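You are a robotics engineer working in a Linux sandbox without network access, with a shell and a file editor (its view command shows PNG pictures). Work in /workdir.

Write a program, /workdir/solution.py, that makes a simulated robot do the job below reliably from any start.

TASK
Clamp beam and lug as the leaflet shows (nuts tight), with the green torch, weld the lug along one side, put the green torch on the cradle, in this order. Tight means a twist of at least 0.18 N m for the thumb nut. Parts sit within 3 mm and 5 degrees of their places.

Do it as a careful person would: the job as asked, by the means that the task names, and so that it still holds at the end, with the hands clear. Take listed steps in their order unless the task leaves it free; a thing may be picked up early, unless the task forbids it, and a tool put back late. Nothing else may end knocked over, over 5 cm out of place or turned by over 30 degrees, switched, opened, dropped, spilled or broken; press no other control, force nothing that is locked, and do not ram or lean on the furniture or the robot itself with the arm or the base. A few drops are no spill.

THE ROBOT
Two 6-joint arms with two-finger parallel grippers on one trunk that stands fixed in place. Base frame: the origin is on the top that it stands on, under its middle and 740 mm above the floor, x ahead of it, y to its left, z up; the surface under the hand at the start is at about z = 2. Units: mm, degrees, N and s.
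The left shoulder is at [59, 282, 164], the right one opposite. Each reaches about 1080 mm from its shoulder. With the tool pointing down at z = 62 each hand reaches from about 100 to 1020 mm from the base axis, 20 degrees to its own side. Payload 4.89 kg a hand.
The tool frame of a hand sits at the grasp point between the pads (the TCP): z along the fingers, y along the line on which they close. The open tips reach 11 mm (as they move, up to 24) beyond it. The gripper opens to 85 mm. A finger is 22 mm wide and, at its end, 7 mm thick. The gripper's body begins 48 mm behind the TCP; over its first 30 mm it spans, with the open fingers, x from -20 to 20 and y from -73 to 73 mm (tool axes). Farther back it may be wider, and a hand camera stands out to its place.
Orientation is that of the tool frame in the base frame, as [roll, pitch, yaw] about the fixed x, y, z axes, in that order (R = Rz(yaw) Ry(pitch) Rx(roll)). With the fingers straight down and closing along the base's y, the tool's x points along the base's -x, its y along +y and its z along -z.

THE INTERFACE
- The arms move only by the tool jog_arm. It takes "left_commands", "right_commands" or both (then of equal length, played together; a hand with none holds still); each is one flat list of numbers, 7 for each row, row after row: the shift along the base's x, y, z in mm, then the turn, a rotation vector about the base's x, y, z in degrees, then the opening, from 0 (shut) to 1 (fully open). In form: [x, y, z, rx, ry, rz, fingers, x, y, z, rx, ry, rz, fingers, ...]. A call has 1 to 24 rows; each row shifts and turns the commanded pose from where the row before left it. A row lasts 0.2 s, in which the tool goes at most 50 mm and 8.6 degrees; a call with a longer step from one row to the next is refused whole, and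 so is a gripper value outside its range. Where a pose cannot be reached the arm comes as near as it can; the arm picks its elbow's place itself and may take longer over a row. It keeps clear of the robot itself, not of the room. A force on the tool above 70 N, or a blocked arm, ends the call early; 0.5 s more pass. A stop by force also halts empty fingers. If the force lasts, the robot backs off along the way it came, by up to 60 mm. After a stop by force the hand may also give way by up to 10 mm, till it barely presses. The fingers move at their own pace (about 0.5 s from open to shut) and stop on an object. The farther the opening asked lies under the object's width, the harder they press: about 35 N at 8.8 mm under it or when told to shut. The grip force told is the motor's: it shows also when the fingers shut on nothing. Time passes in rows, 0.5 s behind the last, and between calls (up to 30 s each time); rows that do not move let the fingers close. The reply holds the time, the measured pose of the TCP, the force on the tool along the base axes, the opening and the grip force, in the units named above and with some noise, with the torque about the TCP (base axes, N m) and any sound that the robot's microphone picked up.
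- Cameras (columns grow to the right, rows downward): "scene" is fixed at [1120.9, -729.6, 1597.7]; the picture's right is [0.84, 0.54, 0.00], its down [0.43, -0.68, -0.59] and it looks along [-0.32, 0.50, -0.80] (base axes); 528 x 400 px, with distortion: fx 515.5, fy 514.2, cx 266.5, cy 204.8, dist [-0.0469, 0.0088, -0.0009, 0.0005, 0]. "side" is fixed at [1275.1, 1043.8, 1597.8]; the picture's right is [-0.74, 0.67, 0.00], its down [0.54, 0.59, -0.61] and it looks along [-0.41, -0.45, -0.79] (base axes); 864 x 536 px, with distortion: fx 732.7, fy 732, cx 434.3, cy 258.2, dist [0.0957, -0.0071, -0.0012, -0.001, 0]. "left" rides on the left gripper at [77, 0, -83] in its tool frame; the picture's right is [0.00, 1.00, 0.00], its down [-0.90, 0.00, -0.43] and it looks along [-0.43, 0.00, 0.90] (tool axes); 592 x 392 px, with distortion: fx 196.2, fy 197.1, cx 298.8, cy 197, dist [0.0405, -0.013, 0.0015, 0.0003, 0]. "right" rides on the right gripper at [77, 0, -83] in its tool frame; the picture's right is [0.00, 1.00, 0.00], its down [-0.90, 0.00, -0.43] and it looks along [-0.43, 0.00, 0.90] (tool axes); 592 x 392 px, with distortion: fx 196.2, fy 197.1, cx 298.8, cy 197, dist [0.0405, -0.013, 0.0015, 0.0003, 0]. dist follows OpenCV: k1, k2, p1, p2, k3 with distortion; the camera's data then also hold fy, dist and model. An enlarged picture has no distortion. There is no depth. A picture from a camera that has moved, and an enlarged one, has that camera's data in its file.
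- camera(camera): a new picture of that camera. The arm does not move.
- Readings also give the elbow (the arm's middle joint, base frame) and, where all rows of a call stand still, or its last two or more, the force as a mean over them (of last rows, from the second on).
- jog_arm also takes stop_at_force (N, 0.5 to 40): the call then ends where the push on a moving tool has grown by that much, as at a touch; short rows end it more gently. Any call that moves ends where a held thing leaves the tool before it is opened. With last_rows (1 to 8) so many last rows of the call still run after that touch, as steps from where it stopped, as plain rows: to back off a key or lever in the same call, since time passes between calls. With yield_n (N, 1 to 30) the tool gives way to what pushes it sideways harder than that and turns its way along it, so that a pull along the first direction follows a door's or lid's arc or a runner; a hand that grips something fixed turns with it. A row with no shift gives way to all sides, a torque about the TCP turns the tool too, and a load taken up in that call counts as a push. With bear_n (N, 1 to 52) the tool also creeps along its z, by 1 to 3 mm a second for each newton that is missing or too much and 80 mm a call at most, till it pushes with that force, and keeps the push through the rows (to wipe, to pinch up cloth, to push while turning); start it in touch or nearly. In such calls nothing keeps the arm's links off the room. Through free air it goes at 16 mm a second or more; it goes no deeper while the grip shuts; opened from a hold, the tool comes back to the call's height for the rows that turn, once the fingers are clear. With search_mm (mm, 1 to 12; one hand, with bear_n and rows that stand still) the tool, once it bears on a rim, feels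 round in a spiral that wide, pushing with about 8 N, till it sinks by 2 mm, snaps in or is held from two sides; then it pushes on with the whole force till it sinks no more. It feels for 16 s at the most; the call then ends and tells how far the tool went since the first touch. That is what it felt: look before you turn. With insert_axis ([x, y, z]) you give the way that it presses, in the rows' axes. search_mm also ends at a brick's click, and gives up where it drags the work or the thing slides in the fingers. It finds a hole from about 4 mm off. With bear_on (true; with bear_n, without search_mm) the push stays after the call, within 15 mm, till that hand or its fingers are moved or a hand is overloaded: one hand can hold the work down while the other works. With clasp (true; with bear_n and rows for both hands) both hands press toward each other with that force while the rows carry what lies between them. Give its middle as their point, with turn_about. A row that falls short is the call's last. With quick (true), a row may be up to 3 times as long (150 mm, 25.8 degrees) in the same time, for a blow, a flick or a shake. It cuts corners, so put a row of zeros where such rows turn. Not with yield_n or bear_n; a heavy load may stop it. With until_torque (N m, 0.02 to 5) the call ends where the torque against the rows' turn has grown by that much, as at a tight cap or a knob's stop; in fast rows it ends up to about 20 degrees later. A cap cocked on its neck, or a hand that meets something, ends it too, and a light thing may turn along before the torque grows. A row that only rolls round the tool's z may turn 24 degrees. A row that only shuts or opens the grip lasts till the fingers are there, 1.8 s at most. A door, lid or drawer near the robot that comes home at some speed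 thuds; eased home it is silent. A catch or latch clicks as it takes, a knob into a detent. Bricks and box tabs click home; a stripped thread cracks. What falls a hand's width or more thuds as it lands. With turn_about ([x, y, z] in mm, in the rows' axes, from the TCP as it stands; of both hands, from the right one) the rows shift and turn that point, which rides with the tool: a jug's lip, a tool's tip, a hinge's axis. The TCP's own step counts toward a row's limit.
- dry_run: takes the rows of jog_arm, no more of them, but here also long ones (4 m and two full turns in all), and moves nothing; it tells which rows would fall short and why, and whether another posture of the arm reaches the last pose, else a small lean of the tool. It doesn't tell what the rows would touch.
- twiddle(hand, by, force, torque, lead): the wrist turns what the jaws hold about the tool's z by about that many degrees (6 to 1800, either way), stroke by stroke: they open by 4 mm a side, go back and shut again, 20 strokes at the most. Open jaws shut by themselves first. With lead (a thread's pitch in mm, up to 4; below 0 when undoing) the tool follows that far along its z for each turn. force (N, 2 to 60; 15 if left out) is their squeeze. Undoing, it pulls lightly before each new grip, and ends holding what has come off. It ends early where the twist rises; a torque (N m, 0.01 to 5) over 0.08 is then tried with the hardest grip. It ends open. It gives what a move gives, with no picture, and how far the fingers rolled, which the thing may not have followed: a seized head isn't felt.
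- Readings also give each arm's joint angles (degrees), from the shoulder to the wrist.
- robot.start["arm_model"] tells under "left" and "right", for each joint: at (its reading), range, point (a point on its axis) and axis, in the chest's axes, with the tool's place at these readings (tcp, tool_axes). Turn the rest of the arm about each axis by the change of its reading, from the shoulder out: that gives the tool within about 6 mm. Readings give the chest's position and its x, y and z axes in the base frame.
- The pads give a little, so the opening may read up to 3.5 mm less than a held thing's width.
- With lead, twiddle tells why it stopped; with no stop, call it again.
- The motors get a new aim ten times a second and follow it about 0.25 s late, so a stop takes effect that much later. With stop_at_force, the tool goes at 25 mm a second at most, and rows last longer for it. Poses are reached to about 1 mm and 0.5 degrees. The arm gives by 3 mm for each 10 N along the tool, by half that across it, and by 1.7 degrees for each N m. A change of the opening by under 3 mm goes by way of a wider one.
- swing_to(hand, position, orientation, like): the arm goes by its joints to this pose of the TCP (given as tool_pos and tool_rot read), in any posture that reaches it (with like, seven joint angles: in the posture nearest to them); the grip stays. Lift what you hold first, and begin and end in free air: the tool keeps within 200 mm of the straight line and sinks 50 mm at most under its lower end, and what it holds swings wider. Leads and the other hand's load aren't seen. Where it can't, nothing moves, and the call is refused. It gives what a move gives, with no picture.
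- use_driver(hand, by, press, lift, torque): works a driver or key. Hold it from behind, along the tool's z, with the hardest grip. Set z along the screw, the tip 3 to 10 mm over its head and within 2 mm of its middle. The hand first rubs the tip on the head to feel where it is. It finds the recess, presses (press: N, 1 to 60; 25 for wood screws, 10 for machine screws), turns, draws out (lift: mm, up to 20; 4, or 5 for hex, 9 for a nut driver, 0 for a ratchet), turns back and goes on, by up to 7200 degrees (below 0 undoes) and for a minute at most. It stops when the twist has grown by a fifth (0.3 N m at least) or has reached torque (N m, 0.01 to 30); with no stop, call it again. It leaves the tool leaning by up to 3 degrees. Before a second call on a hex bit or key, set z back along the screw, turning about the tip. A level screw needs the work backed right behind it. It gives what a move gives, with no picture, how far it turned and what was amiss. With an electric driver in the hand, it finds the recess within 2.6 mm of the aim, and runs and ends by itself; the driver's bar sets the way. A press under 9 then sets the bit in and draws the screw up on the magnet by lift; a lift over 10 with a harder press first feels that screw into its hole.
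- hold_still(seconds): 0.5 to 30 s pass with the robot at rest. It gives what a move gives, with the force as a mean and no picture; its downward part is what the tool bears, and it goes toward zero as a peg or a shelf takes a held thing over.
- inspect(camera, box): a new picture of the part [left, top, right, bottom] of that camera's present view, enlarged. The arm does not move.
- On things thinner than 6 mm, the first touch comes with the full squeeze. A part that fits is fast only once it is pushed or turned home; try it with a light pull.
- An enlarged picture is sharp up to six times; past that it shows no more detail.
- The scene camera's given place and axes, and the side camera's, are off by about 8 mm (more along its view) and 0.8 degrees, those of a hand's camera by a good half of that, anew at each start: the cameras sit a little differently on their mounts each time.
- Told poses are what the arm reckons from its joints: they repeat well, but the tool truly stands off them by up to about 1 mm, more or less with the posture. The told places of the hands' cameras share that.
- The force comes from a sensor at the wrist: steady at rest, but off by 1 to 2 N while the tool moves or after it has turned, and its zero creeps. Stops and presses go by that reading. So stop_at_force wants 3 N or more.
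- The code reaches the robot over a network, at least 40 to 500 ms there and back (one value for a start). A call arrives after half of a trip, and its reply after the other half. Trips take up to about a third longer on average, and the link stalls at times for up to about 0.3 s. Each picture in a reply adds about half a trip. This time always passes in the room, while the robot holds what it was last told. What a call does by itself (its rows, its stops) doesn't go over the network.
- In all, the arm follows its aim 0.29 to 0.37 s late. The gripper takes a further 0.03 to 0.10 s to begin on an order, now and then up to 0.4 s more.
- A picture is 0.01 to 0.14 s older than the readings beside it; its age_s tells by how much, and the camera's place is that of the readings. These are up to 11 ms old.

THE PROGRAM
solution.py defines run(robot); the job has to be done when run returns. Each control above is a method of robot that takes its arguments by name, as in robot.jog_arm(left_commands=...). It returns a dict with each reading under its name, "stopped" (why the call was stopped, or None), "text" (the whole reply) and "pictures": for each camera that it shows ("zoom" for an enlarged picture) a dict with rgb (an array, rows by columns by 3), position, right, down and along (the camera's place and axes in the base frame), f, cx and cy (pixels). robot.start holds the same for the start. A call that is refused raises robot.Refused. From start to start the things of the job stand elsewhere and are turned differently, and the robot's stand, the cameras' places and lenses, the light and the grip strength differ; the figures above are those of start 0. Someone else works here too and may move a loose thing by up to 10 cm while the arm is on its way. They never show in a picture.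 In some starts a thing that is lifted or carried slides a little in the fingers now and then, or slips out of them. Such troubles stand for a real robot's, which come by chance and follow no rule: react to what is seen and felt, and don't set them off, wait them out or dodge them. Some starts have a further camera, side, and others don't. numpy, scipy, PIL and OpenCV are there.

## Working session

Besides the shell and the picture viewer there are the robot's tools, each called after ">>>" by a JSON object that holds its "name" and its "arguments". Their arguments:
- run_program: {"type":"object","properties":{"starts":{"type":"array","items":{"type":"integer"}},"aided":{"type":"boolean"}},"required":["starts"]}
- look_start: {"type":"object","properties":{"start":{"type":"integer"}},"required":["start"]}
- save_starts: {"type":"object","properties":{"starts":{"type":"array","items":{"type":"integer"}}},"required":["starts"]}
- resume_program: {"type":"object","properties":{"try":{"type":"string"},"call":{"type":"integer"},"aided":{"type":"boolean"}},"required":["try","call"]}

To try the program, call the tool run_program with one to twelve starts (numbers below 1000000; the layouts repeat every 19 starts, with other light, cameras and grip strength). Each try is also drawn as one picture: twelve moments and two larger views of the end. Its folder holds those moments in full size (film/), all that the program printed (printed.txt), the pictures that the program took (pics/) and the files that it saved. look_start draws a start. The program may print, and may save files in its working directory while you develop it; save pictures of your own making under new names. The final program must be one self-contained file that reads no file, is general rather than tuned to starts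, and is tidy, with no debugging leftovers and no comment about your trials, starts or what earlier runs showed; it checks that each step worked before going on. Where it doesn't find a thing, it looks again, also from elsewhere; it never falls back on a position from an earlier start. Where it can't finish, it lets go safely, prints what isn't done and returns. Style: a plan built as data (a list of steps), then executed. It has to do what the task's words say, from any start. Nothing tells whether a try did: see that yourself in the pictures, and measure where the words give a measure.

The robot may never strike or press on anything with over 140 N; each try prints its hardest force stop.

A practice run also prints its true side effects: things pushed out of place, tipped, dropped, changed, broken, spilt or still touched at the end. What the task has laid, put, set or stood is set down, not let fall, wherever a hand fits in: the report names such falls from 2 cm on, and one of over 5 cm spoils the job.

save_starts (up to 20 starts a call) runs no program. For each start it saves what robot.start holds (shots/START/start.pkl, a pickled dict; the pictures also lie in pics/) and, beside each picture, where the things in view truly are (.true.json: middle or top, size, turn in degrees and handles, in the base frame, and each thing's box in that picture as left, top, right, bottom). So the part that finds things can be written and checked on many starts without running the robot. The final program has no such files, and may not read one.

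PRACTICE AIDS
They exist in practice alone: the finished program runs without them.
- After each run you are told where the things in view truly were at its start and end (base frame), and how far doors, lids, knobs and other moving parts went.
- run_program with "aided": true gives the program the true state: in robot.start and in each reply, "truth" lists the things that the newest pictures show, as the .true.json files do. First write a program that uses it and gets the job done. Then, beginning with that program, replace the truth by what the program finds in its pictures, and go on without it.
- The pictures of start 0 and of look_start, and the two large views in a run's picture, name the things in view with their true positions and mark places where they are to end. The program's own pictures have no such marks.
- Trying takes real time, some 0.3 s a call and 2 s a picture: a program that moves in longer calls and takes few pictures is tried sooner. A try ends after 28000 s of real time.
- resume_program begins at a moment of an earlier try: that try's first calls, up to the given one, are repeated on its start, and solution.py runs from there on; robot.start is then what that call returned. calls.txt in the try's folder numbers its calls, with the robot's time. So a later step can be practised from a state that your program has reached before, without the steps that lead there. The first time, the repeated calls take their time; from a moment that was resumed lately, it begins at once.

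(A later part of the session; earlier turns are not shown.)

```bash
cd /workdir && cat src/i_handling.py src/j_weld.py src/k_plan.py
```

```text
# ---------------------------------------------------------------- taking things and putting them down

FIXTURES = ("plate", "board", "holder", "cradle")
SIGNS = ("card", "leaflet")
CLEAR = 0.68
CLOSE_PLAY = (3, 3, 3, 2, 2, 2)
CLOSE_VIEW_PLAY = (0.7, 0.7, 0.7, 0.08, 0.08, 0.08)
HOVER, OVERTRAVEL = 8, 2.5


def measure(rig, thing, guesses=()):
    """Fits a thing to close pictures, among the things that stand fast. Tells whether the pictures bear it out."""
    rig.call("hold_still", seconds=0.5)
    views, others = rig.views_of(thing), rig.all_but(thing)
    landmarks = [other for other in others if other.name in FIXTURES or other in rig.fitted]
    freedom = np.array([1, 1, 1, 0, 0, 0] if thing.name == "nut" else [1] * 6) + 1e-4
    best, found = PLAUSIBLE, None
    for retry in (False, True):
        seen = thing.at(best_fit(views, thing, [thing.pose, *guesses], freedom * FREE, others, CLEAR)[1] if retry else thing.pose)
        for view in views:
            view.mounted(rig.mounts[view.camera])
        fit(views, {seen: freedom * CLOSE_PLAY}, landmarks, others, (2.5, 2, 1.5, 1, 0.7), CLOSE_VIEW_PLAY)
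        score = support(views, seen, others)[0]
        if score > best:
            best, found = score + 0.05, seen.pose
        if score > CLEAR:
            break
    if found is not None:
        thing.pose = found
    return found is not None


def measure_grip(rig, arm):
    """Finds out how the held thing sits in the fingers. Gives by how many mm or degrees that has changed."""
    pad = pose((tip_reach(arm.opening) - 12) * Z)
    slides = [arm.pose @ pad @ pose(rotation=spin(angle * Y)) @ inverse(pad) @ arm.grip
              for angle in (7, -7, 15, -15, 25, -25, 38, -38)]
    thing, before = arm.held, arm.grip
    seen = measure(rig, thing, slides)
    rig.check_hold(arm)
    if not seen:
        raise Trouble(f"the {thing.name} cannot be made out in the fingers")
    arm.grip = inverse(arm.pose) @ thing.pose
    return max(gap(before, arm.grip))


def check_bench(rig):
    """Makes sure that the loose things are where they were, and finds those that are not."""
    for arm in rig.arms.values():
        rig.park(arm)
    views = [rig.look("left"), rig.look("right"), *bench_views(rig)]
    moved = []
    for thing in rig.all_but(*rig.fitted):
        score, count = support(views, thing, rig.things, 1.5)
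        if thing.name in SIGNS and score < SURE:
            find(rig, views, thing)
        if thing.name in PARTS and (thing in rig.lost or count > 40 and score < 0.3):
            moved.append(thing)
    rig.lost = moved
    find_all(rig, views, moved)


def take(rig, transfer):
    arm, thing, grasp = transfer.arm, transfer.thing, transfer.grasp
    rig.park(rig.other(arm))
    rig.set_fingers(arm, transfer.take.opening)
    thing.pose = transfer.take.place
    rig.travel(arm, arm.joints_for(thing.pose @ grasp.pose @ APPROACH)[0])
    rig.lost.append(thing)
    if not measure(rig, thing) or np.any(np.array(gap(thing.pose, transfer.take.place)) > 8):
        raise Trouble(f"the {thing.name} is not where it was")

    tool = thing.pose @ grasp.pose
    rig.move(arm, tool @ APPROACH)
    arm.way_out = [arm.pose]
    if rig.feel_to(arm, tool, 8, 20) > 2.5:
        raise Trouble(f"the fingers met something on their way to the {thing.name}")
    rig.set_fingers(arm, 0)
    if not -4.5 < arm.opening - grasp.width < 2.5 or arm.opening < 1.5:
        raise Trouble(f"the fingers missed the {thing.name}")

    arm.held, arm.grip, arm.held_width, arm.held_from = thing, inverse(grasp.pose), arm.opening, thing.pose
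    arm.way_out = []
    rig.move(arm, shifted(arm.pose, transfer.take.lift), 0.15)
    measure_grip(rig, arm)


def line_up(rig, arm, place):
    """Brings the held thing to a pose, looking and correcting."""
    for tolerance in (0.5, 0.6, 0.8, 1, 1.5):
        rig.move(arm, place @ inverse(arm.grip), 0.2)
        if measure_grip(rig, arm) < tolerance:
            return
    raise Trouble(f"the {arm.held.name} does not keep its place in the fingers")


def lower(rig, arm, place, lead_in, force=8):
    """Carries the held thing over a place and lets it down, lead_in being the depth of what guides it there."""
    hover = shifted(place, (lead_in + HOVER) * Z)
    rig.travel(arm, arm.joints_for(shifted(hover, 25 * Z) @ inverse(arm.grip))[0])
    measure_grip(rig, arm)
    for aside in (0 * X, 0 * X, X, -X, Y, -Y):
        line_up(rig, arm, shifted(hover, aside))
        goal = shifted(place, aside) @ inverse(arm.grip)
        rig.move(arm, shifted(goal, (lead_in + 5) * Z))
        if rig.feel_to(arm, shifted(goal, -OVERTRAVEL * Z), force, 8) < OVERTRAVEL + 2:
            return
        rig.move(arm, shifted(goal, (lead_in + HOVER) * Z), 0.1)
        measure_grip(rig, arm)
    raise Trouble(f"the {arm.held.name} does not go down into its place")


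def let_go(rig, arm, opening):
    arm.held, arm.way_out = None, [arm.pose @ APPROACH]
    rig.set_fingers(arm, opening)
    withdraw(rig, arm)


def withdraw(rig, arm):
    if arm.way_out:
        rig.follow(arm, arm.way_out, 0.25)
        arm.way_out = []


def screw_on(rig, arm):
    """Runs the nut down from the top of its stud, and tightens it."""
    arm.held, arm.way_out = None, [arm.pose @ APPROACH]
    for _ in range(4):
        reply = rig.call("twiddle", hand=arm.side, by=1800, force=15, torque=0.3, lead=THREAD_PITCH)
        arm.aim, arm.asked_opening = arm.pose, arm.opening
        if "twist" in reply["text"]:
            break


def fit_part(rig, name):
    """Brings a loose part to its seat, if need be by way of stops where the grip is changed."""
    for _ in range(4):
        check_bench(rig)
        transfer = choose_transfer(rig, name)
        arm, thing, place = transfer.arm, transfer.thing, transfer.leave.place
        take(rig, transfer)
        pinned = name == "shoe" and place[2, 2] > 0.9
        lower(rig, arm, place, KINDS[name].lead_in if transfer.final or pinned else 0)
        if name == "nut" and transfer.final:
            screw_on(rig, arm)
            place = thing.pose = shifted(place, (POST_TOP + STRAP_THICKNESS - STUD_TOP) * Z)
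        let_go(rig, arm, transfer.leave.opening)
        if not measure(rig, thing):
            raise Trouble(f"the {name} is not where it was put")
        rig.lost.remove(thing)
        if transfer.final:
            distance, angle = gap(thing.pose, place)
            if distance > 2.2 or angle > 3.5:
                raise Trouble(f"the {name} sits {distance:.1f} mm and {angle:.1f} degrees off its place")
            if name == "shoe":
                thing.pose = place
            rig.fitted.append(thing)
            return
    raise Trouble(f"the {name} does not come to lie so that it can be fitted")


# ---------------------------------------------------------------- welding, and tidying up

STANDOFF, WELD_SPEED, RUN_OUT = 12.5, 5.5, 1
TRIGGER_GRASP = grasps_at((-37, -0.7, 0), Y, 31.5, 9, (27,))[1]
TRIGGER_FREE, TRIGGER_PRESSED = 54, 27
SIGN_TOLERANCE = 25


def torch_at_seam(rig, along, standoff):
    """The torch's pose with its nozzle aimed at 45 degrees into the corner on the lug's far side."""
    lug = rig.one("lug").pose
    outward = unit(lug[:3, 1] * [1, 1, 0] * np.sign(lug[0, 1]))
    axes = np.column_stack([-outward, np.cross(outward, Z), Z])
    corner = np.append(lug[:2, 3], BEAM_TOP) + LUG_HALF_THICKNESS * outward + along * axes[:, 1]
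    return pose(corner - axes @ (NOZZLE_END + standoff * NOZZLE_WAY), axes)


def take_torch(rig):
    if not rig.arms["left"].held:
        check_bench(rig)
        arm, torch, grasp = rig.arms["left"], rig.one("torch"), KINDS["torch"].grasps[0]
        stance = best_stance(rig, arm, torch, torch.pose, grasp)
        take(rig, Transfer(arm, torch, grasp, stance, stance, True, stance.cost))


def weld(rig):
    """The left hand guides the torch; the right one goes along with it and pinches the trigger."""
    take_torch(rig)
    holder, helper = rig.arms["left"], rig.arms["right"]
    torch, reach = holder.held, LUG_HALF_LENGTH + RUN_OUT
    rig.travel(holder, holder.joints_for(torch_at_seam(rig, -reach, 70) @ inverse(holder.grip))[0])
    measure_grip(rig, holder)
    line_up(rig, holder, torch_at_seam(rig, -reach, STANDOFF))

    rig.set_fingers(helper, TRIGGER_FREE)
    rig.travel(helper, helper.joints_for(shifted(torch.pose @ TRIGGER_GRASP.pose, 50 * Z))[0])
    line_up(rig, holder, torch_at_seam(rig, -reach, STANDOFF))
    helper.way_out = [helper.pose]
    if rig.feel_to(helper, torch.pose @ TRIGGER_GRASP.pose, 6, 15) > 2.5:
        raise Trouble("the fingers met something on their way to the trigger")

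    seam = torch_at_seam(rig, reach, STANDOFF)[:3, 3] - torch_at_seam(rig, -reach, STANDOFF)[:3, 3]
    count = int(np.ceil(2 * reach / (WELD_SPEED * ROW_SECONDS)))
    rows = np.vstack([np.zeros((4, 6)), np.tile([*seam / count, 0, 0, 0], (count, 1))])
    helper.asked_opening = TRIGGER_PRESSED
    try:
        for part in np.array_split(rows, int(np.ceil(len(rows) / ROWS_IN_CALL))):
            stopped = rig.jog({holder: part, helper: part})["stopped"]
            if stopped or abs(helper.opening - TRIGGER_GRASP.width) > 1.8:
                raise Trouble(f"the weld was cut short ({stopped})")
    finally:
        rig.set_fingers(helper, TRIGGER_FREE)
    withdraw(rig, helper)
    measure_grip(rig, holder)
    rig.park(helper)
    rig.move(holder, torch_at_seam(rig, reach, 70) @ inverse(holder.grip), 0.2)


def hang_up_torch(rig):
    take_torch(rig)
    arm, torch = rig.arms["left"], rig.one("torch")
    lower(rig, arm, rig.homes["torch"], KINDS["torch"].lead_in)
    let_go(rig, arm, TRIGGER_FREE)
    if not measure(rig, torch) or np.any(np.array(gap(torch.pose, rig.homes["torch"])) > 4):
        raise Trouble("the torch does not lie in its cradle")
    rig.lost.remove(torch)


def push_back(rig, sign):
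    """Slides a sign back to where it stood, with two finger tips at the foot of its face."""
    home = rig.homes[sign.name]
    touch = pose([sign.solid.highs[:, 0].max() + 7, 0, 8 + tip_reach(FULL_OPENING)], np.diag([1.0, -1, -1]))
    start = sign.pose @ pose(10 * X) @ touch
    end = home @ pose(12 * X) @ touch
    frames = [shifted(start, 110 * Z), start, sign.pose @ touch, home @ touch, end, shifted(end, 110 * Z)]
    costs = {arm: way_cost(rig, arm, sign, frames, FULL_OPENING) for arm in rig.arms.values()}
    arm = min(costs, key=costs.get)
    if costs[arm] == np.inf:
        raise Trouble(f"no hand can reach the {sign.name}")
    rig.set_fingers(arm, FULL_OPENING)
    rig.travel(arm, arm.joints_for(frames[0])[0])
    arm.way_out = frames[:1]
    if rig.feel_to(arm, start, 8, 24) < 3:
        for frame in frames[2:4]:
            rig.feel_to(arm, frame, 10, 18)
        arm.way_out = frames[4:]
    withdraw(rig, arm)


def restore_signs(rig):
    """The left shoulder shoves the card when the arm reaches far to the left."""
    for _ in range(3):
        check_bench(rig)
        shoved = [thing for thing in rig.things
                  if thing.name in SIGNS and gap(thing.pose, rig.homes[thing.name])[0] > SIGN_TOLERANCE]
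        if not shoved:
            return
        push_back(rig, shoved[0])
    raise Trouble(f"the {shoved[0].name} does not go back to its place")


# ---------------------------------------------------------------- the plan

ATTEMPTS = 6


@dataclass
class Step:
    title: str
    action: object
    arguments: tuple = ()


PLAN = [
    Step("look the bench over", survey),
    Step("stand the first shoe in its ringed holes", fit_part, ("shoe",)),
    Step("stand the second shoe in its ringed holes", fit_part, ("shoe",)),
    Step("lay the beam into the shoes", fit_part, ("beam",)),
    Step("put the first strap on its stud", fit_part, ("strap",)),
    Step("put the second strap on its stud", fit_part, ("strap",)),
    Step("screw the first nut tight", fit_part, ("nut",)),
    Step("screw the second nut tight", fit_part, ("nut",)),
    Step("set the lug into the forks", fit_part, ("lug",)),
    Step("weld the lug along one side", weld),
    Step("put the torch on its cradle", hang_up_torch),
    Step("leave the card and the leaflet where they stood", restore_signs),
]


def free_hands(rig):
    """Puts what a hand holds back where it came from, and draws the hands away."""
    for arm in (rig.arms["right"], rig.arms["left"]):
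        if arm.held:
            lower(rig, arm, arm.held_from, KINDS[arm.held.name].lead_in)
            let_go(rig, arm, arm.opening + 12)
        elif arm.way_out:
            rig.set_fingers(arm, max(arm.asked_opening, arm.opening + 12 * (arm.squeeze > 3)))
            withdraw(rig, arm)


def carry_out(rig, step):
    for attempt in range(ATTEMPTS):
        try:
            if attempt:
                free_hands(rig)
            step.action(rig, *step.arguments)
            return True
        except (Trouble, rig.robot.Refused) as trouble:
            print(f"{step.title}: {trouble}")
    return False


def run(robot):
    rig = Rig(robot)
    for number, step in enumerate(PLAN):
        if not carry_out(rig, step):
            print("Not done: " + "; ".join(left.title for left in PLAN[number:]))
            break
    free_hands(rig)
```

```bash
cd /workdir && cat dev/h.py dev/load.py dev/m.py dev/lg.sh dev/ed.py dev/build.py dev/layouts.txt; ls runs
```

```text
# ---- dev harness
import pickle, time, traceback, os, sys
np.set_printoptions(precision=2, suppress=True, linewidth=200)
DEV = dict(n=0, log=None, k=0, rig=None)
RESUME = None   # (state file, first step)
LAST = None
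def log(*a):
    if DEV['log'] is None: DEV['log'] = open('log.txt', 'w')
    print(*a, file=DEV['log'], flush=True)
def brief(p): return f"{p[:3,3].round(1)} h{heading(p):.1f} t{angle_between(p[:3,2],Z):.1f}"
class Spy:
    def __init__(s, robot): s._r = robot; s.start = robot.start; s.Refused = robot.Refused
    def __getattr__(s, name):
        def f(**k):
            try: r = getattr(s._r, name)(**k)
            except s._r.Refused as e:
                log('  REFUSED', name, e); raise
            DEV['n'] += 1
            if name not in ('inspect', 'camera'):
                sides = [x for x in ('left', 'right') if x + '_commands' in k or k.get('hand') == x]
                extra = [l for l in r['text'].split('\n') if l and not l.startswith(('left_', 'right_', 'chest', 'clock', 'left joints', 'right joints'))]
                who = [fr.name for fr in traceback.extract_stack()[-8:-1] if fr.name not in ('call', 'jog', 'follow', 'wrapped', '_spy_jog')][-2:]
                if name == 'hold_still' and DEV['rig']: sides = [x for x, a in DEV['rig'].arms.items() if a.held]
                if sides or extra:
                    log(f"  {DEV['n']} {r.get('clock')}s {'/'.join(who)}", *[f"{x[0]} {r[x+'_tool_pos']} e{(r[x+'_tool_pos']-DEV.get('aims',{}).get(x,np.array(r[x+'_tool_pos']))).round(1).tolist()} F{r[x+'_contact_force']} T{r[x+'_wrist_torque']} o{r[x+'_opening']} g{r[x+'_grasp_force']}".replace(', ', ' ') for x in sides], *extra)
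            elif 'truth' in r: DEV['truth'] = r['truth']
            return r
        return f
def _draw(v, things, others):
    im = v.rgb[..., ::-1].copy()
    for t in things:
        i = v.visible_edges(t, [*things, *others])
        if not len(i): continue
        px, _ = v.project(apply(t.pose, t.solid.points[i])); _, _, m, c, ps = v.match_edges(t, i, 0.8)
        for p, ok in zip(px, (np.abs(m) < np.maximum(0.8, 1.1 * ps)) & (c > 0.25)):
            cv2.circle(im, tuple((p * 16).round().astype(int)), 14, ((0, 255, 0) if t is things[0] else (255, 255, 0)) if ok else (0, 0, 255), -1, cv2.LINE_AA, 4)
    return cv2.resize(im, (int(im.shape[1] * 392 / im.shape[0]), 392), interpolation=cv2.INTER_AREA)
def _state(rig):
    ix = {id(t): k for k, t in enumerate(rig.things)}
    return dict(mounts=rig.mounts, things=[(t.name, t.pose) for t in rig.things], fitted=[ix[id(t)] for t in rig.fitted], lost=[ix[id(t)] for t in rig.lost], homes=rig.homes,
                arms={s: (ix.get(id(a.held)), a.grip, a.held_width, a.held_from, a.asked_opening, a.way_out, a.pose, a.opening) for s, a in rig.arms.items()}, call=DEV['n'])
def _pack(v): return dict(camera=v.camera, balls=v.robot_balls, jpg=cv2.imencode('.jpg', v.rgb, [1, 97])[1], picture=dict(f=v.focal, cx=v.centre[0], cy=v.centre[1], position=v.told[:3, 3], right=v.told[:3, 0], down=v.told[:3, 1], along=v.told[:3, 2]))
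_look = Rig.look
def _spy_look(self, *a, **k):
    v = _look(self, *a, **k); DEV.setdefault('views', []).append(v); return v
Rig.look = _spy_look
_jog = Rig.jog
def _spy_jog(self, rows, **o):
    aims = {a: a.aim[:3, 3] + np.sum(r, axis=0)[:3] for a, r in rows.items()}
    DEV['aims'] = {a.side: p for a, p in aims.items()}
    try: return _jog(self, rows, **o)
    finally: DEV['aims'] = {}
Rig.jog = _spy_jog
_measure = measure
def measure(rig, thing, *a, **k):
    before = thing.pose; DEV['views'] = []; state = _state(rig)
    ok = _measure(rig, thing, *a, **k)
    views = DEV['views']; DEV['k'] += 1; others = rig.all_but(thing)
    log(f" M{DEV['k']} {thing.name} {ok} {brief(thing.pose)} moved {thing.pose[:3,3]-before[:3,3]} {spin_of(thing.pose[:3,:3]@before[:3,:3].T)}", ' '.join('%s %.2f/%d' % (v.camera[:2], *support([v], thing, others)) for v in views))
    pickle.dump(dict(state=state, index=rig.things.index(thing), after=thing.pose, views=[_pack(v) for v in views], poses=[v.pose for v in views]), open(f"m{DEV['k']:03d}.pkl", 'wb'))
    return ok
_find = find
def find(rig, views, thing):
    t = time.process_time(); ok = _find(rig, views, thing)
    log(f" find {thing.name} {ok} {len(views)} views", brief(thing.pose) + ' %.2f/%d' % support(views, thing, rig.things, 1.2) if ok else '', f'{time.process_time()-t:.0f}s')
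    return ok
def _with_views(f):
    def wrapped(rig):
        DEV['views'] = []; state = _state(rig)
        try: f(rig)
        finally:
            DEV['k'] += 1
            pickle.dump(dict(state=state, end=_state(rig), views=[_pack(v) for v in DEV['views']]), open(f"b{DEV['k']:03d}.pkl", 'wb'))
        log(f" B{DEV['k']}", ' '.join('%s %.2f/%d' % (t.name, *support(DEV['views'][:2 * len(rig.finders) - 2], t, rig.things, 1.5)) for t in rig.things if t.name in PARTS + SIGNS))
    return wrapped
check_bench = _with_views(check_bench)
PLAN[0].action = _with_views(survey)
_choose = choose_transfer
def choose_transfer(rig, name):
    t = time.process_time(); m = _choose(rig, name)
    a, b = m.take.place @ m.grasp.pose, m.leave.place @ m.grasp.pose
    log(f" PLAN {name} {m.thing.middle.round()} {m.arm.side} w{m.grasp.width:.0f} {'' if m.final else 'STOP'} to {brief(m.leave.place)} cost {m.cost:.1f} ({m.take.cost:.1f} {m.leave.cost:.1f}) lean {angle_between(a[:3,2],-Z):.0f} {angle_between(b[:3,2],-Z):.0f} {time.process_time()-t:.0f}s")
    return m
_print = print
def print(*a, **k):
    _print(*a, **k)
    if 'file' not in k: log('!!', *a)
_carry = carry_out
def carry_out(rig, step):
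    k = ALL.index(step); DEV['rig'] = rig
    pickle.dump(_state(rig), open(f'state{k}.pkl', 'wb'))
    log(f"STEP {k} {step.title} (call {DEV['n']}, {time.time()-DEV['t0']:.0f}s)")
    return _carry(rig, step)
ALL = list(PLAN)
_init = Rig.__init__
def _resumed(self, robot):
    if RESUME:
        first = pickle.load(open(f'/workdir/runs/{RESUME[0]}/first.pkl', 'rb'))
        robot.start = {**first, **{k: v for k, v in robot.hold_still(seconds=0.5).items() if k != 'pictures'}}
    pickle.dump(robot.start, open('first.pkl', 'wb'))
    _init(self, robot)
    if RESUME:
        s = pickle.load(open(f'/workdir/runs/{RESUME[0]}/state{RESUME[1]}.pkl', 'rb'))
        self.mounts, self.homes = s['mounts'], s['homes']; DEV['n'] += s['call']
        self.things = [Thing(n, PLATE if n == 'plate' else SEARCHES[n][0], p) for n, p in s['things']]
        self.fitted, self.lost = [[self.things[k] for k in s[key]] for key in ('fitted', 'lost')]
        for side, a in self.arms.items():
            h, a.grip, a.held_width, a.held_from, a.asked_opening, a.way_out = s['arms'][side][:6]
            a.held = None if h is None else self.things[h]
Rig.__init__ = _resumed
_run = run
def run(robot):
    DEV['t0'] = time.time()
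    PLAN[:] = ALL[RESUME[1] if RESUME else 0:LAST]
    try: _run(Spy(robot))
    except Exception:
        print(traceback.format_exc()[-900:])
    if DEV['rig']: pickle.dump(_state(DEV['rig']), open(f'state{LAST or len(ALL)}.pkl', 'wb'))
    log(f"END call {DEV['n']} {time.time()-DEV['t0']:.0f}s")
import pickle,time,glob,json,sys
for _f in sorted(glob.glob('/workdir/src/*.py')): exec(compile(open(_f).read(),_f,'exec'))
exec(open('/workdir/dev/draw.py').read())
class Fake:
    def __init__(s,start): s.start=start
def start_of(s): return pickle.load(open(f'/workdir/shots/{s}/start.pkl','rb'))
def truth_of(s):
    seen={}
    for f in glob.glob(f'/workdir/shots/{s%19}/pics/*.true.json'):
        for t in json.load(open(f))['things']: seen[(t['name'],tuple(t.get('centre',t.get('top'))))]=t
    return [t for k,t in sorted(seen.items())]
def survey_of(run):
    d=pickle.load(open(f'{run}/survey.pkl','rb'))
    rig=Rig(Fake(d['start']))
    for a in rig.arms.values(): a.joints=REST_JOINTS.copy(); a.pose=a.posture(REST_JOINTS)[0][0]
    return rig,[View(e['camera'],e['picture'],e['balls']).mounted(np.eye(4)) for e in d['log']]
def versus(t,s,key):
    T=min([x for x in truth_of(s) if key in x['name']],key=lambda x:np.linalg.norm(np.array(x['centre'])-t.middle))
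    return f"{(t.middle-T['centre']).round(1)} yaw {wrap(heading(t.pose)+180-T['yaw']):.0f} tilt {angle_between(t.pose[:3,2],Z):.0f}/{T['tilt']}"
def world(run):
    rig,views=survey_of(run)
    rig.mounts,T=pickle.load(open(run+'/world.pkl','rb'))
    rig.things=[Thing(n,PLATE if n=='plate' else SEARCHES[n][0],p) for n,p in T]
    for v in views: v.mounted(rig.mounts[v.camera])
    return rig,views
def tell(m):
    a,b=m.take.place@m.grasp.pose,m.leave.place@m.grasp.pose
    return f"{m.thing.name} {m.thing.middle[:2].round()} {m.arm.side[0]} w{m.grasp.width:.0f} {'' if m.final else 'STOP'} to {m.leave.place[:2,3].round()} cost {m.cost:.1f} ({m.take.cost:.1f} {m.leave.cost:.1f}) lean {angle_between(a[:3,2],-Z):.0f} {angle_between(b[:3,2],-Z):.0f}"
def why(rig,arm,thing,place,g,spare=5):
    tool=place@g.pose
    joints = arm.joints_for([tool, blend(tool, tool @ APPROACH, 0.3), tool @ APPROACH, shifted(tool, (KINDS[thing.name].lead_in+40) * Z)])
    head=f'{arm.side[0]} w{g.width:.0f} lean {angle_between(tool[:3,2],-Z):.0f} q{joints[0].round()}'
    if not arm.allows(joints).all(): return head+' joints'
    b=arm.balls(joints,g.width+2*spare)[:,5:]
    out=[]
    for t in rig.all_but(thing)+[None]:
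        r=room_around(b,[t] if t else [])
        k=np.unravel_index(r.argmin(),r.shape)
        out.append((round(float(r.min())-0.1*(t is None),1),t.name if t else 'bench',int(k[0]),int(k[1]+5-35)))
    return f"{head} {sorted(out)[:2]} {rig.room(arm, joints, g.width+2*spare, None, rig.all_but(thing), REST_JOINTS).min(1)[:2].round()}"
def restore(run,s):
    rig=Rig(Fake(pickle.load(open(f'/workdir/runs/{run}/first.pkl','rb'))))
    rig.mounts,rig.homes=s['mounts'],s['homes']
    rig.things=[Thing(n,PLATE if n=='plate' else SEARCHES[n][0],p) for n,p in s['things']]
    rig.fitted,rig.lost=[[rig.things[k] for k in s[key]] for key in ('fitted','lost')]
    for side,a in rig.arms.items():
        h,a.grip,a.held_width,a.held_from,a.asked_opening,a.way_out,a.pose,a.opening=s['arms'][side]
        a.held=None if h is None else rig.things[h]; a.joints=a.joints_for(a.pose)[0]; a.aim=a.pose
    return rig
def unpack(rig,packed):
    return [View(e['camera'],dict(e['picture'],rgb=cv2.imdecode(e['jpg'],1)),e['balls']).mounted(rig.mounts[e['camera']]) for e in packed]
def moment(run,k):
    d=pickle.load(open(f'/workdir/runs/{run}/m{k:03d}.pkl','rb'))
    rig=restore(run,d['state']); return rig,unpack(rig,d['views']),rig.things[d['index']],d
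def bench(run,k,key='state'):
    d=pickle.load(open(f'/workdir/runs/{run}/b{k:03d}.pkl','rb'))
    rig=restore(run,d[key]); return rig,unpack(rig,d['views'])
def state(run,k): return restore(run,pickle.load(open(f'/workdir/runs/{run}/state{k}.pkl','rb')))
def crop(v,things,others,centre,radius,H=300,label=''):
    p,dep=v.project(centre); r=radius*v.focal/dep; sc=H/2/r
    M=np.array([[sc,0,H*0.755-sc*p[0]],[0,sc,H/2-sc*p[1]]])
    im=cv2.warpAffine(v.rgb[...,::-1].copy(),M,(int(H*1.51),H),flags=cv2.INTER_CUBIC)
    for t in things:
        i=v.visible_edges(t,[*things,*others])
        if not len(i): continue
        px,_=v.project(apply(t.pose,t.solid.points[i])); _,_,m,c,ps=v.match_edges(t,i,0.8)
        for q,ok in zip(px@M[:,:2].T+M[:,2],(np.abs(m)<np.maximum(0.8,1.1*ps))&(c>0.25)):
            cv2.circle(im,tuple((q*16).round().astype(int)),16,((0,255,0) if t is things[0] else (255,255,0)) if ok else (0,0,255),-1,cv2.LINE_AA,4)
    cv2.putText(im,label+' '+v.camera,(4,14),0,0.5,(255,0,255),1)
    return im
"""m.py run k [k ...]: draws measurements"""
exec(open('/workdir/dev/load.py').read())
ims=[]
for k in sys.argv[2:]:
    rig,views,t,d=moment(sys.argv[1],int(k)); t.pose=d['after']
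    for v,p in zip(views,d['poses']):
        v.pose=p; ims.append(crop(v,[t,*[f for f in rig.fitted if f is not t]],rig.things,t.middle,t.solid.radius+5,250,k))
sheet(ims,4)
# lg.sh run from to
sed -E 's/(left|right) joints allow[^]]*\]//g' /workdir/runs/$1/log.txt | sed -n "/$2/,/$3/p" | cut -c1-${4:-190}
def sub(p,*pairs):
    p='/workdir/'+p; s=open(p).read()
    for a,b in pairs:
        assert a in s,(p,a)
        s=s.replace(a,b)
    open(p,'w').write(s)
def between(p,a,b,new):
    p='/workdir/'+p; s=open(p).read()
    i=s.index(a); j=s.index(b,i+1) if b else len(s)
    open(p,'w').write(s[:i]+new+s[j:])
"""build.py [tail.py ...]: concatenates src/*.py and the given dev tails into solution.py"""
import sys,glob
text=''.join(open(f).read() for f in sorted(glob.glob('/workdir/src/*.py')))
for f in sys.argv[1:]:
    text+='\n\n'+(open(f).read() if f.endswith('.py') else f+'\n')
open('/workdir/solution.py','w').write(text)
compile(text,'solution.py','exec')
print(len(text.split('\n')),'lines')
START 0 [653.6, 281.7, 272.0] [384.8, 53.0, 355.6] [0.1, 0.0, 163.9] ['scene', 'right', 'left', 'side']
    beam shoe (377.0, 31.0, 30.0) [60.0, 68.0, 116.0] -69.0 90 [0.0, 60.0] 
    beam shoe (649.0, 154.0, 30.0) [60.0, 68.0, 116.0] -83.0 90 [0.0, 60.0] 
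    cradle (553.0, 582.0, 69.0) [80.0, 300.0] 115.0 None None 
    forked strap (589.0, -181.0, 30.0) [114.0, 41.0, 58.0] 104.0 23 [-19.0, 79.0] 
    forked strap (667.0, -41.0, 30.0) [114.0, 41.0, 58.0] 172.0 23 [-19.0, 79.0] 
    green torch (553.0, 582.0, 63.0) [30.0, 259.0, 75.0] 115.0 0 [25.0, 101.0] 
    green torch trigger (551.0, 602.0, 85.0) None None None None [0.42, -0.91, 0.0]
    leaflet (214.0, -113.0, 133.0) [420.0, 193.0, 265.0] 87.0 0 [0.0, 265.0] 
    lifting lug (390.0, 510.0, 49.0) [64.0, 6.0, 82.0] 90.0 0 [8.0, 90.0] 
    narrow beam (673.0, 254.0, 40.0) [200.0, 46.0, 80.0] 107.0 0 [0.0, 80.0] 
    thumb nut (572.0, 469.0, 9.0) [29.0, 29.0, 17.0] 76.0 0 [0.0, 17.0] 
    thumb nut (655.0, 498.0, 9.0) [29.0, 29.0, 17.0] -53.0 0 [0.0, 17.0] 
START 1 [653.7, 281.8, 272.4] [474.2, -22.2, 282.1] [-0.0, -0.0, 164.1] ['scene', 'right', 'left', 'side']
    beam shoe (596.0, -191.0, 59.0) [60.0, 68.0, 116.0] 103.0 4 [-1.0, 119.0] 
    beam shoe (675.0, -179.0, 54.0) [60.0, 68.0, 116.0] -176.0 20 [-10.0, 119.0] 
    cradle (553.0, 582.0, 69.0) [80.0, 300.0] 115.0 None None 
    forked strap (376.0, 45.0, 24.0) [114.0, 41.0, 58.0] -29.0 10 [-14.0, 62.0] 
    forked strap (474.0, -102.0, 47.0) [114.0, 41.0, 58.0] -83.0 0 [18.0, 76.0] 
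    green torch (553.0, 582.0, 63.0) [30.0, 259.0, 75.0] 115.0 0 [25.0, 101.0] 
    green torch trigger (551.0, 602.0, 85.0) None None None None [0.42, -0.91, 0.0]
    leaflet (173.0, -66.0, 133.0) [420.0, 193.0, 265.0] 85.0 0 [0.0, 265.0] 
    lifting lug (390.0, 510.0, 49.0) [64.0, 6.0, 82.0] 90.0 0 [8.0, 90.0] 
    narrow beam (644.0, 142.0, 40.0) [200.0, 46.0, 80.0] 108.0 0 [0.0, 80.0] 
    thumb nut (683.0, 303.0, 9.0) [29.0, 29.0, 17.0] -129.0 0 [0.0, 17.0] 
    thumb nut (707.0, 404.0, 9.0) [29.0, 29.0, 17.0] 6.0 0 [0.0, 17.0] 
START 2 [288.4, 260.9, 323.7] [474.6, -12.5, 320.6] [0.1, -0.0, 164.0] ['scene', 'right', 'left', 'side']
    beam shoe (409.0, -149.0, 59.0) [60.0, 68.0, 116.0] 39.0 3 [-1.0, 120.0] 
< truncated lines 246-288 >
...m shoe (421.0, 27.0, 30.0) [60.0, 68.0, 116.0] -152.0 90 [0.0, 60.0] 
    beam shoe (681.0, -14.0, 59.0) [60.0, 68.0, 116.0] -151.0 4 [-1.0, 120.0] 
    cradle (553.0, 582.0, 69.0) [80.0, 300.0] 115.0 None None 
    forked strap (552.0, -32.0, 47.0) [114.0, 41.0, 58.0] -23.0 4 [14.0, 80.0] 
    forked strap (635.0, -152.0, 33.0) [114.0, 41.0, 58.0] -32.0 0 [4.0, 62.0] 
    green torch (553.0, 582.0, 63.0) [30.0, 259.0, 75.0] 115.0 0 [25.0, 101.0] 
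    leaflet (205.0, -67.0, 133.0) [420.0, 193.0, 265.0] 88.0 0 [0.0, 265.0] 
    lifting lug (390.0, 510.0, 49.0) [64.0, 6.0, 82.0] 90.0 0 [8.0, 90.0] 
    narrow beam (697.0, 254.0, 40.0) [200.0, 46.0, 80.0] -96.0 0 [0.0, 80.0] 
    thumb nut (637.0, 446.0, 9.0) [29.0, 29.0, 17.0] -50.0 0 [0.0, 17.0] 
    thumb nut (713.0, 578.0, 9.0) [29.0, 29.0, 17.0] -36.0 0 [0.0, 17.0] 
    weld card (191.0, 330.0, 84.0) [270.0, 117.0, 169.0] 90.0 0 [0.0, 169.0] 
START 6 [653.5, 282.2, 272.1] [387.9, 25.0, 351.1] [0.1, -0.1, 164.1] ['scene', 'right', 'left', 'side']
    beam shoe (680.0, 28.0, 59.0) [60.0, 68.0, 116.0] -150.0 4 [-1.0, 119.0] 
    beam shoe (687.0, -134.0, 59.0) [60.0, 68.0, 116.0] 136.0 3 [-1.0, 119.0] 
    cradle (553.0, 582.0, 69.0) [80.0, 300.0] 115.0 None None 
    forked strap (403.0, 1.0, 24.0) [114.0, 41.0, 58.0] 84.0 10 [-14.0, 62.0] 
    forked strap (544.0, -111.0, 47.0) [114.0, 41.0, 58.0] -168.0 0 [18.0, 76.0] 
    green torch (553.0, 582.0, 63.0) [30.0, 259.0, 75.0] 115.0 0 [25.0, 101.0] 
    green torch trigger (551.0, 602.0, 85.0) None None None None [0.42, -0.91, 0.0]
    leaflet (196.0, -66.0, 133.0) [420.0, 193.0, 265.0] 95.0 0 [0.0, 265.0] 
    lifting lug (390.0, 510.0, 49.0) [64.0, 6.0, 82.0] 90.0 0 [8.0, 90.0] 
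    narrow beam (641.0, 244.0, 40.0) [200.0, 46.0, 80.0] 94.0 0 [0.0, 80.0] 
    thumb nut (563.0, 451.0, 9.0) [29.0, 29.0, 17.0] 12.0 0 [0.0, 17.0] 
    thumb nut (660.0, 481.0, 9.0) [29.0, 29.0, 17.0] -175.0 0 [0.0, 17.0] 
START 7 [653.1, 282.4, 272.0] [387.1, 24.8, 357.0] [0.1, -0.1, 164.0] ['scene', 'right', 'left', 'side']
    beam shoe (397.0, -168.0, 30.0) [60.0, 68.0, 116.0] -76.0 90 [0.0, 60.0] 
    beam shoe (610.0, -84.0, 61.0) [60.0, 68.0, 116.0] 90.0 0 [3.0, 119.0] 
    cradle (553.0, 533.0, 69.0) [80.0, 300.0] 115.0 None None 
    forked strap (356.0, 257.0, 24.0) [114.0, 41.0, 58.0] -88.0 10 [-14.0, 62.0] 
    forked strap (470.0, -94.0, 47.0) [114.0, 41.0, 58.0] 90.0 1 [18.0, 77.0] 
    green torch (553.0, 533.0, 63.0) [30.0, 259.0, 75.0] 115.0 0 [25.0, 101.0] 
    green torch trigger (551.0, 552.0, 85.0) None None None None [0.42, -0.91, 0.0]
    leaflet (180.0, -118.0, 133.0) [420.0, 193.0, 265.0] 92.0 0 [0.0, 265.0] 
    lifting lug (390.0, 460.0, 49.0) [64.0, 6.0, 82.0] 90.0 0 [8.0, 90.0] 
    narrow beam (663.0, 68.0, 40.0) [200.0, 46.0, 80.0] 86.0 0 [0.0, 80.0] 
    thumb nut (459.0, 480.0, 9.0) [29.0, 29.0, 17.0] 17.0 0 [0.0, 17.0] 
    thumb nut (642.0, 347.0, 9.0) [29.0, 29.0, 17.0] 116.0 0 [0.0, 17.0] 
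    weld card (191.0, 280.0, 84.0) [270.0, 117.0, 169.0] 90.0 0 [0.0, 169.0] 
START 8 [653.5, 281.4, 272.3] [388.5, 1.1, 344.7] [-0.0, 0.0, 164.1] ['scene', 'right', 'left', 'side']
    beam shoe (628.0, 98.0, 30.0) [60.0, 68.0, 116.0] -83.0 90 [0.0, 60.0] 
    beam shoe (683.0, -189.0, 30.0) [60.0, 68.0, 116.0] 75.0 90 [0.0, 60.0] 
    cradle (553.0, 582.0, 69.0) [80.0, 300.0] 115.0 None None 
    forked strap (302.0, 342.0, 24.0) [114.0, 41.0, 58.0] -23.0 10 [-14.0, 62.0] 
    forked strap (564.0, -200.0, 23.0) [114.0, 41.0, 58.0] -126.0 102 [-8.0, 55.0] 
    green torch (553.0, 582.0, 63.0) [30.0, 259.0, 75.0] 115.0 0 [25.0, 101.0] 
    green torch trigger (551.0, 602.0, 85.0) None None None None [0.42, -0.91, 0.0]
    leaflet (215.0, -102.0, 133.0) [420.0, 193.0, 265.0] 91.0 0 [0.0, 265.0] 
    lifting lug (390.0, 510.0, 49.0) [64.0, 6.0, 82.0] 90.0 0 [8.0, 90.0] 
    narrow beam (660.0, 259.0, 40.0) [200.0, 46.0, 80.0] 103.0 0 [0.0, 80.0] 
    thumb nut (677.0, 416.0, 9.0) [29.0, 29.0, 17.0] 48.0 0 [0.0, 17.0] 
    thumb nut (701.0, 526.0, 9.0) [29.0, 29.0, 17.0] -162.0 0 [0.0, 17.0] 
START 9 [653.4, 281.9, 271.6] [474.4, 16.1, 260.1] [0.2, -0.1, 164.0] ['scene', 'right', 'left', 'side']
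    beam shoe (591.0, -198.0, 59.0) [60.0, 68.0, 116.0] 136.0 3 [-1.0, 119.0] 
    beam shoe (652.0, 33.0, 59.0) [60.0, 68.0, 116.0] -84.0 6 [-2.0, 120.0] 
    cradle (553.0, 582.0, 69.0) [80.0, 300.0] 115.0 None None 
    forked strap (423.0, -90.0, 32.0) [114.0, 41.0, 58.0] 179.0 3 [0.0, 65.0] 
    forked strap (702.0, -94.0, 24.0) [114.0, 41.0, 58.0] 103.0 10 [-14.0, 62.0] 
    green torch (553.0, 582.0, 63.0) [30.0, 259.0, 75.0] 115.0 0 [25.0, 101.0] 
    green torch trigger (551.0, 602.0, 85.0) None None None None [0.42, -0.91, 0.0]
    leaflet (198.0, -45.0, 133.0) [420.0, 193.0, 265.0] 79.0 0 [0.0, 265.0] 
    lifting lug (390.0, 510.0, 49.0) [64.0, 6.0, 82.0] 90.0 0 [8.0, 90.0] 
    narrow beam (668.0, 291.0, 40.0) [200.0, 46.0, 80.0] 70.0 0 [0.0, 80.0] 
    thumb nut (508.0, 476.0, 9.0) [29.0, 29.0, 17.0] -123.0 0 [0.0, 17.0] 
    thumb nut (584.0, 451.0, 9.0) [29.0, 29.0, 17.0] 63.0 0 [0.0, 17.0] 
START 10 [653.0, 281.9, 271.9] [472.9, 38.3, 300.1] [0.2, 0.0, 164.1] ['scene', 'right', 'left', 'side']
    beam shoe (610.0, -34.0, 61.0) [60.0, 68.0, 116.0] 90.0 0 [3.0, 119.0] 
    beam shoe (693.0, -154.0, 30.0) [60.0, 68.0, 116.0] -91.0 90 [0.0, 60.0] 
    cradle (553.0, 582.0, 69.0) [80.0, 300.0] 115.0 None None 
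    forked strap (351.0, 118.0, 24.0) [114.0, 41.0, 58.0] -101.0 10 [-14.0, 62.0] 
    forked strap (380.0, -101.0, 24.0) [114.0, 41.0, 58.0] -114.0 10 [-14.0, 62.0] 
    green torch (553.0, 582.0, 63.0) [30.0, 259.0, 75.0] 115.0 0 [25.0, 101.0] 
    green torch trigger (551.0, 602.0, 85.0) None None None None [0.42, -0.91, 0.0]
    leaflet (184.0, -66.0, 133.0) [420.0, 193.0, 265.0] 90.0 0 [0.0, 265.0] 
    lifting lug (390.0, 510.0, 49.0) [64.0, 6.0, 82.0] 90.0 0 [8.0, 90.0] 
    narrow beam (673.0, 171.0, 40.0) [200.0, 46.0, 80.0] 125.0 0 [0.0, 80.0] 
    thumb nut (443.0, 624.0, 9.0) [29.0, 29.0, 17.0] -73.0 0 [0.0, 17.0] 
    thumb nut (474.0, 474.0, 9.0) [29.0, 29.0, 17.0] 139.0 0 [0.0, 17.0] 
START 11 [283.7, 265.2, 271.8] [553.3, -92.4, 303.0] [-0.0, -0.0, 163.9] ['scene', 'right', 'left', 'side']
    beam shoe (575.0, -301.0, 59.0) [60.0, 68.0, 116.0] 132.0 3 [-1.0, 119.0] 
    beam shoe (610.0, -134.0, 61.0) [60.0, 68.0, 116.0] 90.0 0 [3.0, 119.0] 
    bench welder switch (295.0, 682.0, 188.0) None None None None [-1.0, 0.0, 0.0]
    cradle (553.0, 483.0, 69.0) [80.0, 300.0] 115.0 None None 
    forked strap (413.0, -164.0, 29.0) [114.0, 41.0, 58.0] 89.0 25 [-16.0, 74.0] 
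    forked strap (685.0, -240.0, 24.0) [114.0, 41.0, 58.0] 89.0 10 [-14.0, 62.0] 
    green torch (553.0, 483.0, 63.0) [30.0, 259.0, 75.0] 115.0 0 [25.0, 101.0] 
    green torch trigger (551.0, 502.0, 85.0) None None None None [0.42, -0.91, 0.0]
    leaflet (274.0, -161.0, 133.0) [420.0, 193.0, 265.0] 94.0 0 [0.0, 265.0] 
    lifting lug (390.0, 410.0, 49.0) [64.0, 6.0, 82.0] 90.0 0 [8.0, 90.0] 
    narrow beam (671.0, 19.0, 40.0) [200.0, 46.0, 80.0] 96.0 0 [0.0, 80.0] 
    thumb nut (608.0, 376.0, 9.0) [29.0, 29.0, 17.0] 38.0 0 [0.0, 17.0] 
    thumb nut (650.0, 172.0, 9.0) [29.0, 29.0, 17.0] 24.0 0 [0.0, 17.0] 
    weld card (191.0, 230.0, 84.0) [270.0, 117.0, 169.0] 90.0 0 [0.0, 169.0] 
START 12 [376.5, 288.7, 259.7] [556.1, -76.2, 286.1] [0.1, -0.1, 163.9] ['scene', 'right', 'left', 'side']
    beam shoe (600.0, -355.0, 30.0) [60.0, 68.0, 116.0] 83.0 90 [0.0, 60.0] 
    beam shoe (636.0, -48.0, 30.0) [60.0, 68.0, 116.0] 44.0 90 [0.0, 60.0] 
    bench welder switch (296.0, 682.0, 188.0) None None None None [-1.0, 0.0, 0.0]
    cradle (553.0, 482.0, 69.0) [80.0, 300.0] 115.0 None None 
    forked strap (377.0, -90.0, 24.0) [114.0, 41.0, 58.0] -134.0 10 [-14.0, 62.0] 
    forked strap (383.0, -202.0, 24.0) [114.0, 41.0, 58.0] -76.0 10 [-14.0, 62.0] 
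    green torch (553.0, 482.0, 63.0) [30.0, 259.0, 75.0] 115.0 0 [25.0, 101.0] 
    green torch trigger (551.0, 502.0, 85.0) None None None None [0.42, -0.91, 0.0]
    leaflet (217.0, -201.0, 133.0) [420.0, 193.0, 265.0] 90.0 0 [0.0, 265.0] 
    lifting lug (390.0, 410.0, 49.0) [64.0, 6.0, 82.0] 90.0 0 [8.0, 90.0] 
    narrow beam (647.0, 173.0, 40.0) [200.0, 46.0, 80.0] -80.0 0 [0.0, 80.0] 
    thumb nut (642.0, 352.0, 9.0) [29.0, 29.0, 17.0] -123.0 0 [0.0, 17.0] 
    thumb nut (702.0, 350.0, 9.0) [29.0, 29.0, 17.0] 10.0 0 [0.0, 17.0] 
    weld card (191.0, 230.0, 84.0) [270.0, 117.0, 169.0] 90.0 0 [0.0, 169.0] 
START 13 [653.5, 281.9, 272.0] [561.1, -15.3, 252.7] [-0.1, -0.1, 164.1] ['scene', 'right', 'left', 'side']
    beam shoe (703.0, 12.0, 30.0) [60.0, 68.0, 116.0] 118.0 90 [0.0, 60.0] 
    beam shoe (731.0, -278.0, 30.0) [60.0, 68.0, 116.0] 146.0 90 [0.0, 60.0] 
    cradle (553.0, 532.0, 69.0) [80.0, 300.0] 115.0 None None 
    forked strap (404.0, -115.0, 24.0) [114.0, 41.0, 58.0] 122.0 10 [-14.0, 62.0] 
    forked strap (686.0, -132.0, 24.0) [114.0, 41.0, 58.0] -88.0 10 [-14.0, 62.0] 
    green torch (553.0, 532.0, 63.0) [30.0, 259.0, 75.0] 115.0 0 [25.0, 101.0] 
    green torch trigger (551.0, 552.0, 85.0) None None None None [0.42, -0.91, 0.0]
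    leaflet (210.0, -99.0, 133.0) [420.0, 193.0, 265.0] 82.0 0 [0.0, 265.0] 
    lifting lug (390.0, 460.0, 49.0) [64.0, 6.0, 82.0] 90.0 0 [8.0, 90.0] 
    narrow beam (679.0, 244.0, 40.0) [200.0, 46.0, 80.0] -77.0 0 [0.0, 80.0] 
    thumb nut (381.0, 581.0, 9.0) [29.0, 29.0, 17.0] -38.0 0 [0.0, 17.0] 
    thumb nut (627.0, 399.0, 9.0) [29.0, 29.0, 17.0] -77.0 0 [0.0, 17.0] 
START 14 [268.2, 281.1, 336.2] [470.8, 58.4, 264.3] [-0.1, 0.1, 164.0] ['scene', 'right', 'left', 'side']
    beam shoe (673.0, -78.0, 41.0) [60.0, 68.0, 116.0] 153.0 75 [-3.0, 85.0] 
    beam shoe (692.0, -17.0, 59.0) [60.0, 68.0, 116.0] 107.0 3 [0.0, 119.0] 
    cradle (553.0, 582.0, 69.0) [80.0, 300.0] 115.0 None None 
    forked strap (388.0, -17.0, 24.0) [114.0, 41.0, 58.0] 113.0 10 [-14.0, 62.0] 
    forked strap (528.0, -27.0, 47.0) [114.0, 41.0, 58.0] -9.0 0 [18.0, 76.0] 
    green torch (553.0, 582.0, 63.0) [30.0, 259.0, 75.0] 115.0 0 [25.0, 101.0] 
    leaflet (208.0, -101.0, 133.0) [420.0, 193.0, 265.0] 88.0 0 [0.0, 265.0] 
    lifting lug (390.0, 510.0, 49.0) [64.0, 6.0, 82.0] 90.0 0 [8.0, 90.0] 
    narrow beam (657.0, 252.0, 40.0) [200.0, 46.0, 80.0] 98.0 0 [0.0, 80.0] 
    thumb nut (617.0, 464.0, 9.0) [29.0, 29.0, 17.0] -177.0 0 [0.0, 17.0] 
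    thumb nut (657.0, 105.0, 9.0) [29.0, 29.0, 17.0] 157.0 0 [0.0, 17.0] 
    weld card (191.0, 330.0, 84.0) [270.0, 117.0, 169.0] 90.0 0 [0.0, 169.0] 
START 15 [263.4, 285.5, 440.9] [388.4, 2.0, 359.9] [-0.1, -0.1, 163.9] ['scene', 'right', 'left', 'side']
    beam shoe (615.0, -190.0, 59.0) [60.0, 68.0, 116.0] 131.0 3 [-1.0, 120.0] 
    beam shoe (640.0, 121.0, 30.0) [60.0, 68.0, 116.0] -73.0 90 [0.0, 60.0] 
    cradle (553.0, 582.0, 69.0) [80.0, 300.0] 115.0 None None 
    forked strap (387.0, -138.0, 17.0) [114.0, 41.0, 58.0] 134.0 93 [-9.0, 44.0] 
    forked strap (535.0, -44.0, 47.0) [114.0, 41.0, 58.0] 90.0 0 [18.0, 76.0] 
    green torch (553.0, 582.0, 63.0) [30.0, 259.0, 75.0] 115.0 0 [25.0, 101.0] 
    leaflet (191.0, -100.0, 133.0) [420.0, 193.0, 265.0] 91.0 0 [0.0, 265.0] 
    lifting lug (390.0, 510.0, 49.0) [64.0, 6.0, 82.0] 90.0 0 [8.0, 90.0] 
    narrow beam (673.0, 266.0, 40.0) [200.0, 46.0, 80.0] 102.0 0 [0.0, 80.0] 
    thumb nut (584.0, 476.0, 9.0) [29.0, 29.0, 17.0] 85.0 0 [0.0, 17.0] 
    thumb nut (690.0, 457.0, 9.0) [29.0, 29.0, 17.0] 83.0 0 [0.0, 17.0] 
    weld card (191.0, 330.0, 84.0) [270.0, 117.0, 169.0] 90.0 0 [0.0, 169.0] 
START 16 [653.4, 282.1, 272.0] [471.4, 55.7, 287.8] [0.0, -0.1, 163.9] ['scene', 'right', 'left', 'side']
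    beam shoe (641.0, -176.0, 44.0) [60.0, 68.0, 116.0] 66.0 71 [-4.0, 91.0] 
    beam shoe (678.0, -107.0, 59.0) [60.0, 68.0, 116.0] 170.0 5 [-1.0, 119.0] 
    cradle (553.0, 582.0, 69.0) [80.0, 300.0] 115.0 None None 
    forked strap (353.0, 181.0, 24.0) [114.0, 41.0, 58.0] -116.0 10 [-14.0, 62.0] 
    forked strap (370.0, -31.0, 24.0) [114.0, 41.0, 58.0] 42.0 10 [-14.0, 62.0] 
    green torch (553.0, 582.0, 63.0) [30.0, 259.0, 75.0] 115.0 0 [25.0, 101.0] 
    green torch trigger (551.0, 602.0, 85.0) None None None None [0.42, -0.91, 0.0]
    leaflet (190.0, -93.0, 133.0) [420.0, 193.0, 265.0] 90.0 0 [0.0, 265.0] 
    lifting lug (390.0, 510.0, 49.0) [64.0, 6.0, 82.0] 90.0 0 [8.0, 90.0] 
    narrow beam (684.0, 160.0, 40.0) [200.0, 46.0, 80.0] 103.0 0 [0.0, 80.0] 
    thumb nut (638.0, 381.0, 9.0) [29.0, 29.0, 17.0] 12.0 0 [0.0, 17.0] 
    thumb nut (653.0, 463.0, 9.0) [29.0, 29.0, 17.0] 138.0 0 [0.0, 17.0] 
START 17 [274.2, 275.2, 327.2] [386.7, 36.5, 341.9] [0.0, 0.1, 164.0] ['scene', 'right', 'left', 'side']
    beam shoe (610.0, -84.0, 61.0) [60.0, 68.0, 116.0] 90.0 0 [3.0, 119.0] 
    beam shoe (723.0, -21.0, 30.0) [60.0, 68.0, 116.0] 178.0 90 [0.0, 60.0] 
    cradle (553.0, 532.0, 69.0) [80.0, 300.0] 115.0 None None 
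    forked strap (389.0, -153.0, 24.0) [114.0, 41.0, 58.0] 69.0 10 [-14.0, 62.0] 
    forked strap (693.0, -148.0, 24.0) [114.0, 41.0, 58.0] -104.0 10 [-14.0, 62.0] 
    green torch (553.0, 532.0, 63.0) [30.0, 259.0, 75.0] 115.0 0 [25.0, 101.0] 
    leaflet (189.0, -130.0, 133.0) [420.0, 193.0, 265.0] 96.0 0 [0.0, 265.0] 
    lifting lug (390.0, 460.0, 49.0) [64.0, 6.0, 82.0] 90.0 0 [8.0, 90.0] 
    narrow beam (684.0, 197.0, 40.0) [200.0, 46.0, 80.0] 110.0 0 [0.0, 80.0] 
    thumb nut (462.0, 500.0, 9.0) [29.0, 29.0, 17.0] 179.0 0 [0.0, 17.0] 
    thumb nut (659.0, 354.0, 9.0) [29.0, 29.0, 17.0] 34.0 0 [0.0, 17.0] 
    weld card (191.0, 280.0, 84.0) [270.0, 117.0, 169.0] 90.0 0 [0.0, 169.0] 
START 18 [278.4, 271.0, 343.8] [474.0, -9.4, 338.8] [0.0, -0.1, 164.0] ['scene', 'right', 'left', 'side']
    beam shoe (691.0, -93.0, 55.0) [60.0, 68.0, 116.0] -97.0 39 [-9.0, 119.0] 
    beam shoe (696.0, -166.0, 59.0) [60.0, 68.0, 116.0] -146.0 3 [-1.0, 119.0] 
    cradle (553.0, 582.0, 69.0) [80.0, 300.0] 115.0 None None 
    forked strap (368.0, -36.0, 24.0) [114.0, 41.0, 58.0] -39.0 10 [-14.0, 62.0] 
    forked strap (535.0, -44.0, 47.0) [114.0, 41.0, 58.0] 90.0 0 [18.0, 76.0] 
    green torch (553.0, 582.0, 63.0) [30.0, 259.0, 75.0] 115.0 0 [25.0, 101.0] 
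    leaflet (173.0, -60.0, 133.0) [420.0, 193.0, 265.0] 90.0 0 [0.0, 265.0] 
    lifting lug (390.0, 510.0, 49.0) [64.0, 6.0, 82.0] 90.0 0 [8.0, 90.0] 
    narrow beam (645.0, 125.0, 40.0) [200.0, 46.0, 80.0] 83.0 0 [0.0, 80.0] 
    thumb nut (596.0, 508.0, 9.0) [29.0, 29.0, 17.0] -114.0 0 [0.0, 17.0] 
    thumb nut (660.0, 417.0, 9.0) [29.0, 29.0, 17.0] 177.0 0 [0.0, 17.0] 
    weld card (191.0, 330.0, 84.0) [270.0, 117.0, 169.0] 90.0 0 [0.0, 169.0] 
002_start0
003_start2
004_start15
005_start5
006_start0
006_start1
007_start19
007_start20
007_start21
007_start22
007_start23
007_start24
007_start26
007_start27
007_start29
007_start31
007_start32
007_start33
008_start4
008_start6
009_start0
009_start4
009_start6
009_start9
010_start4
011_start6
```

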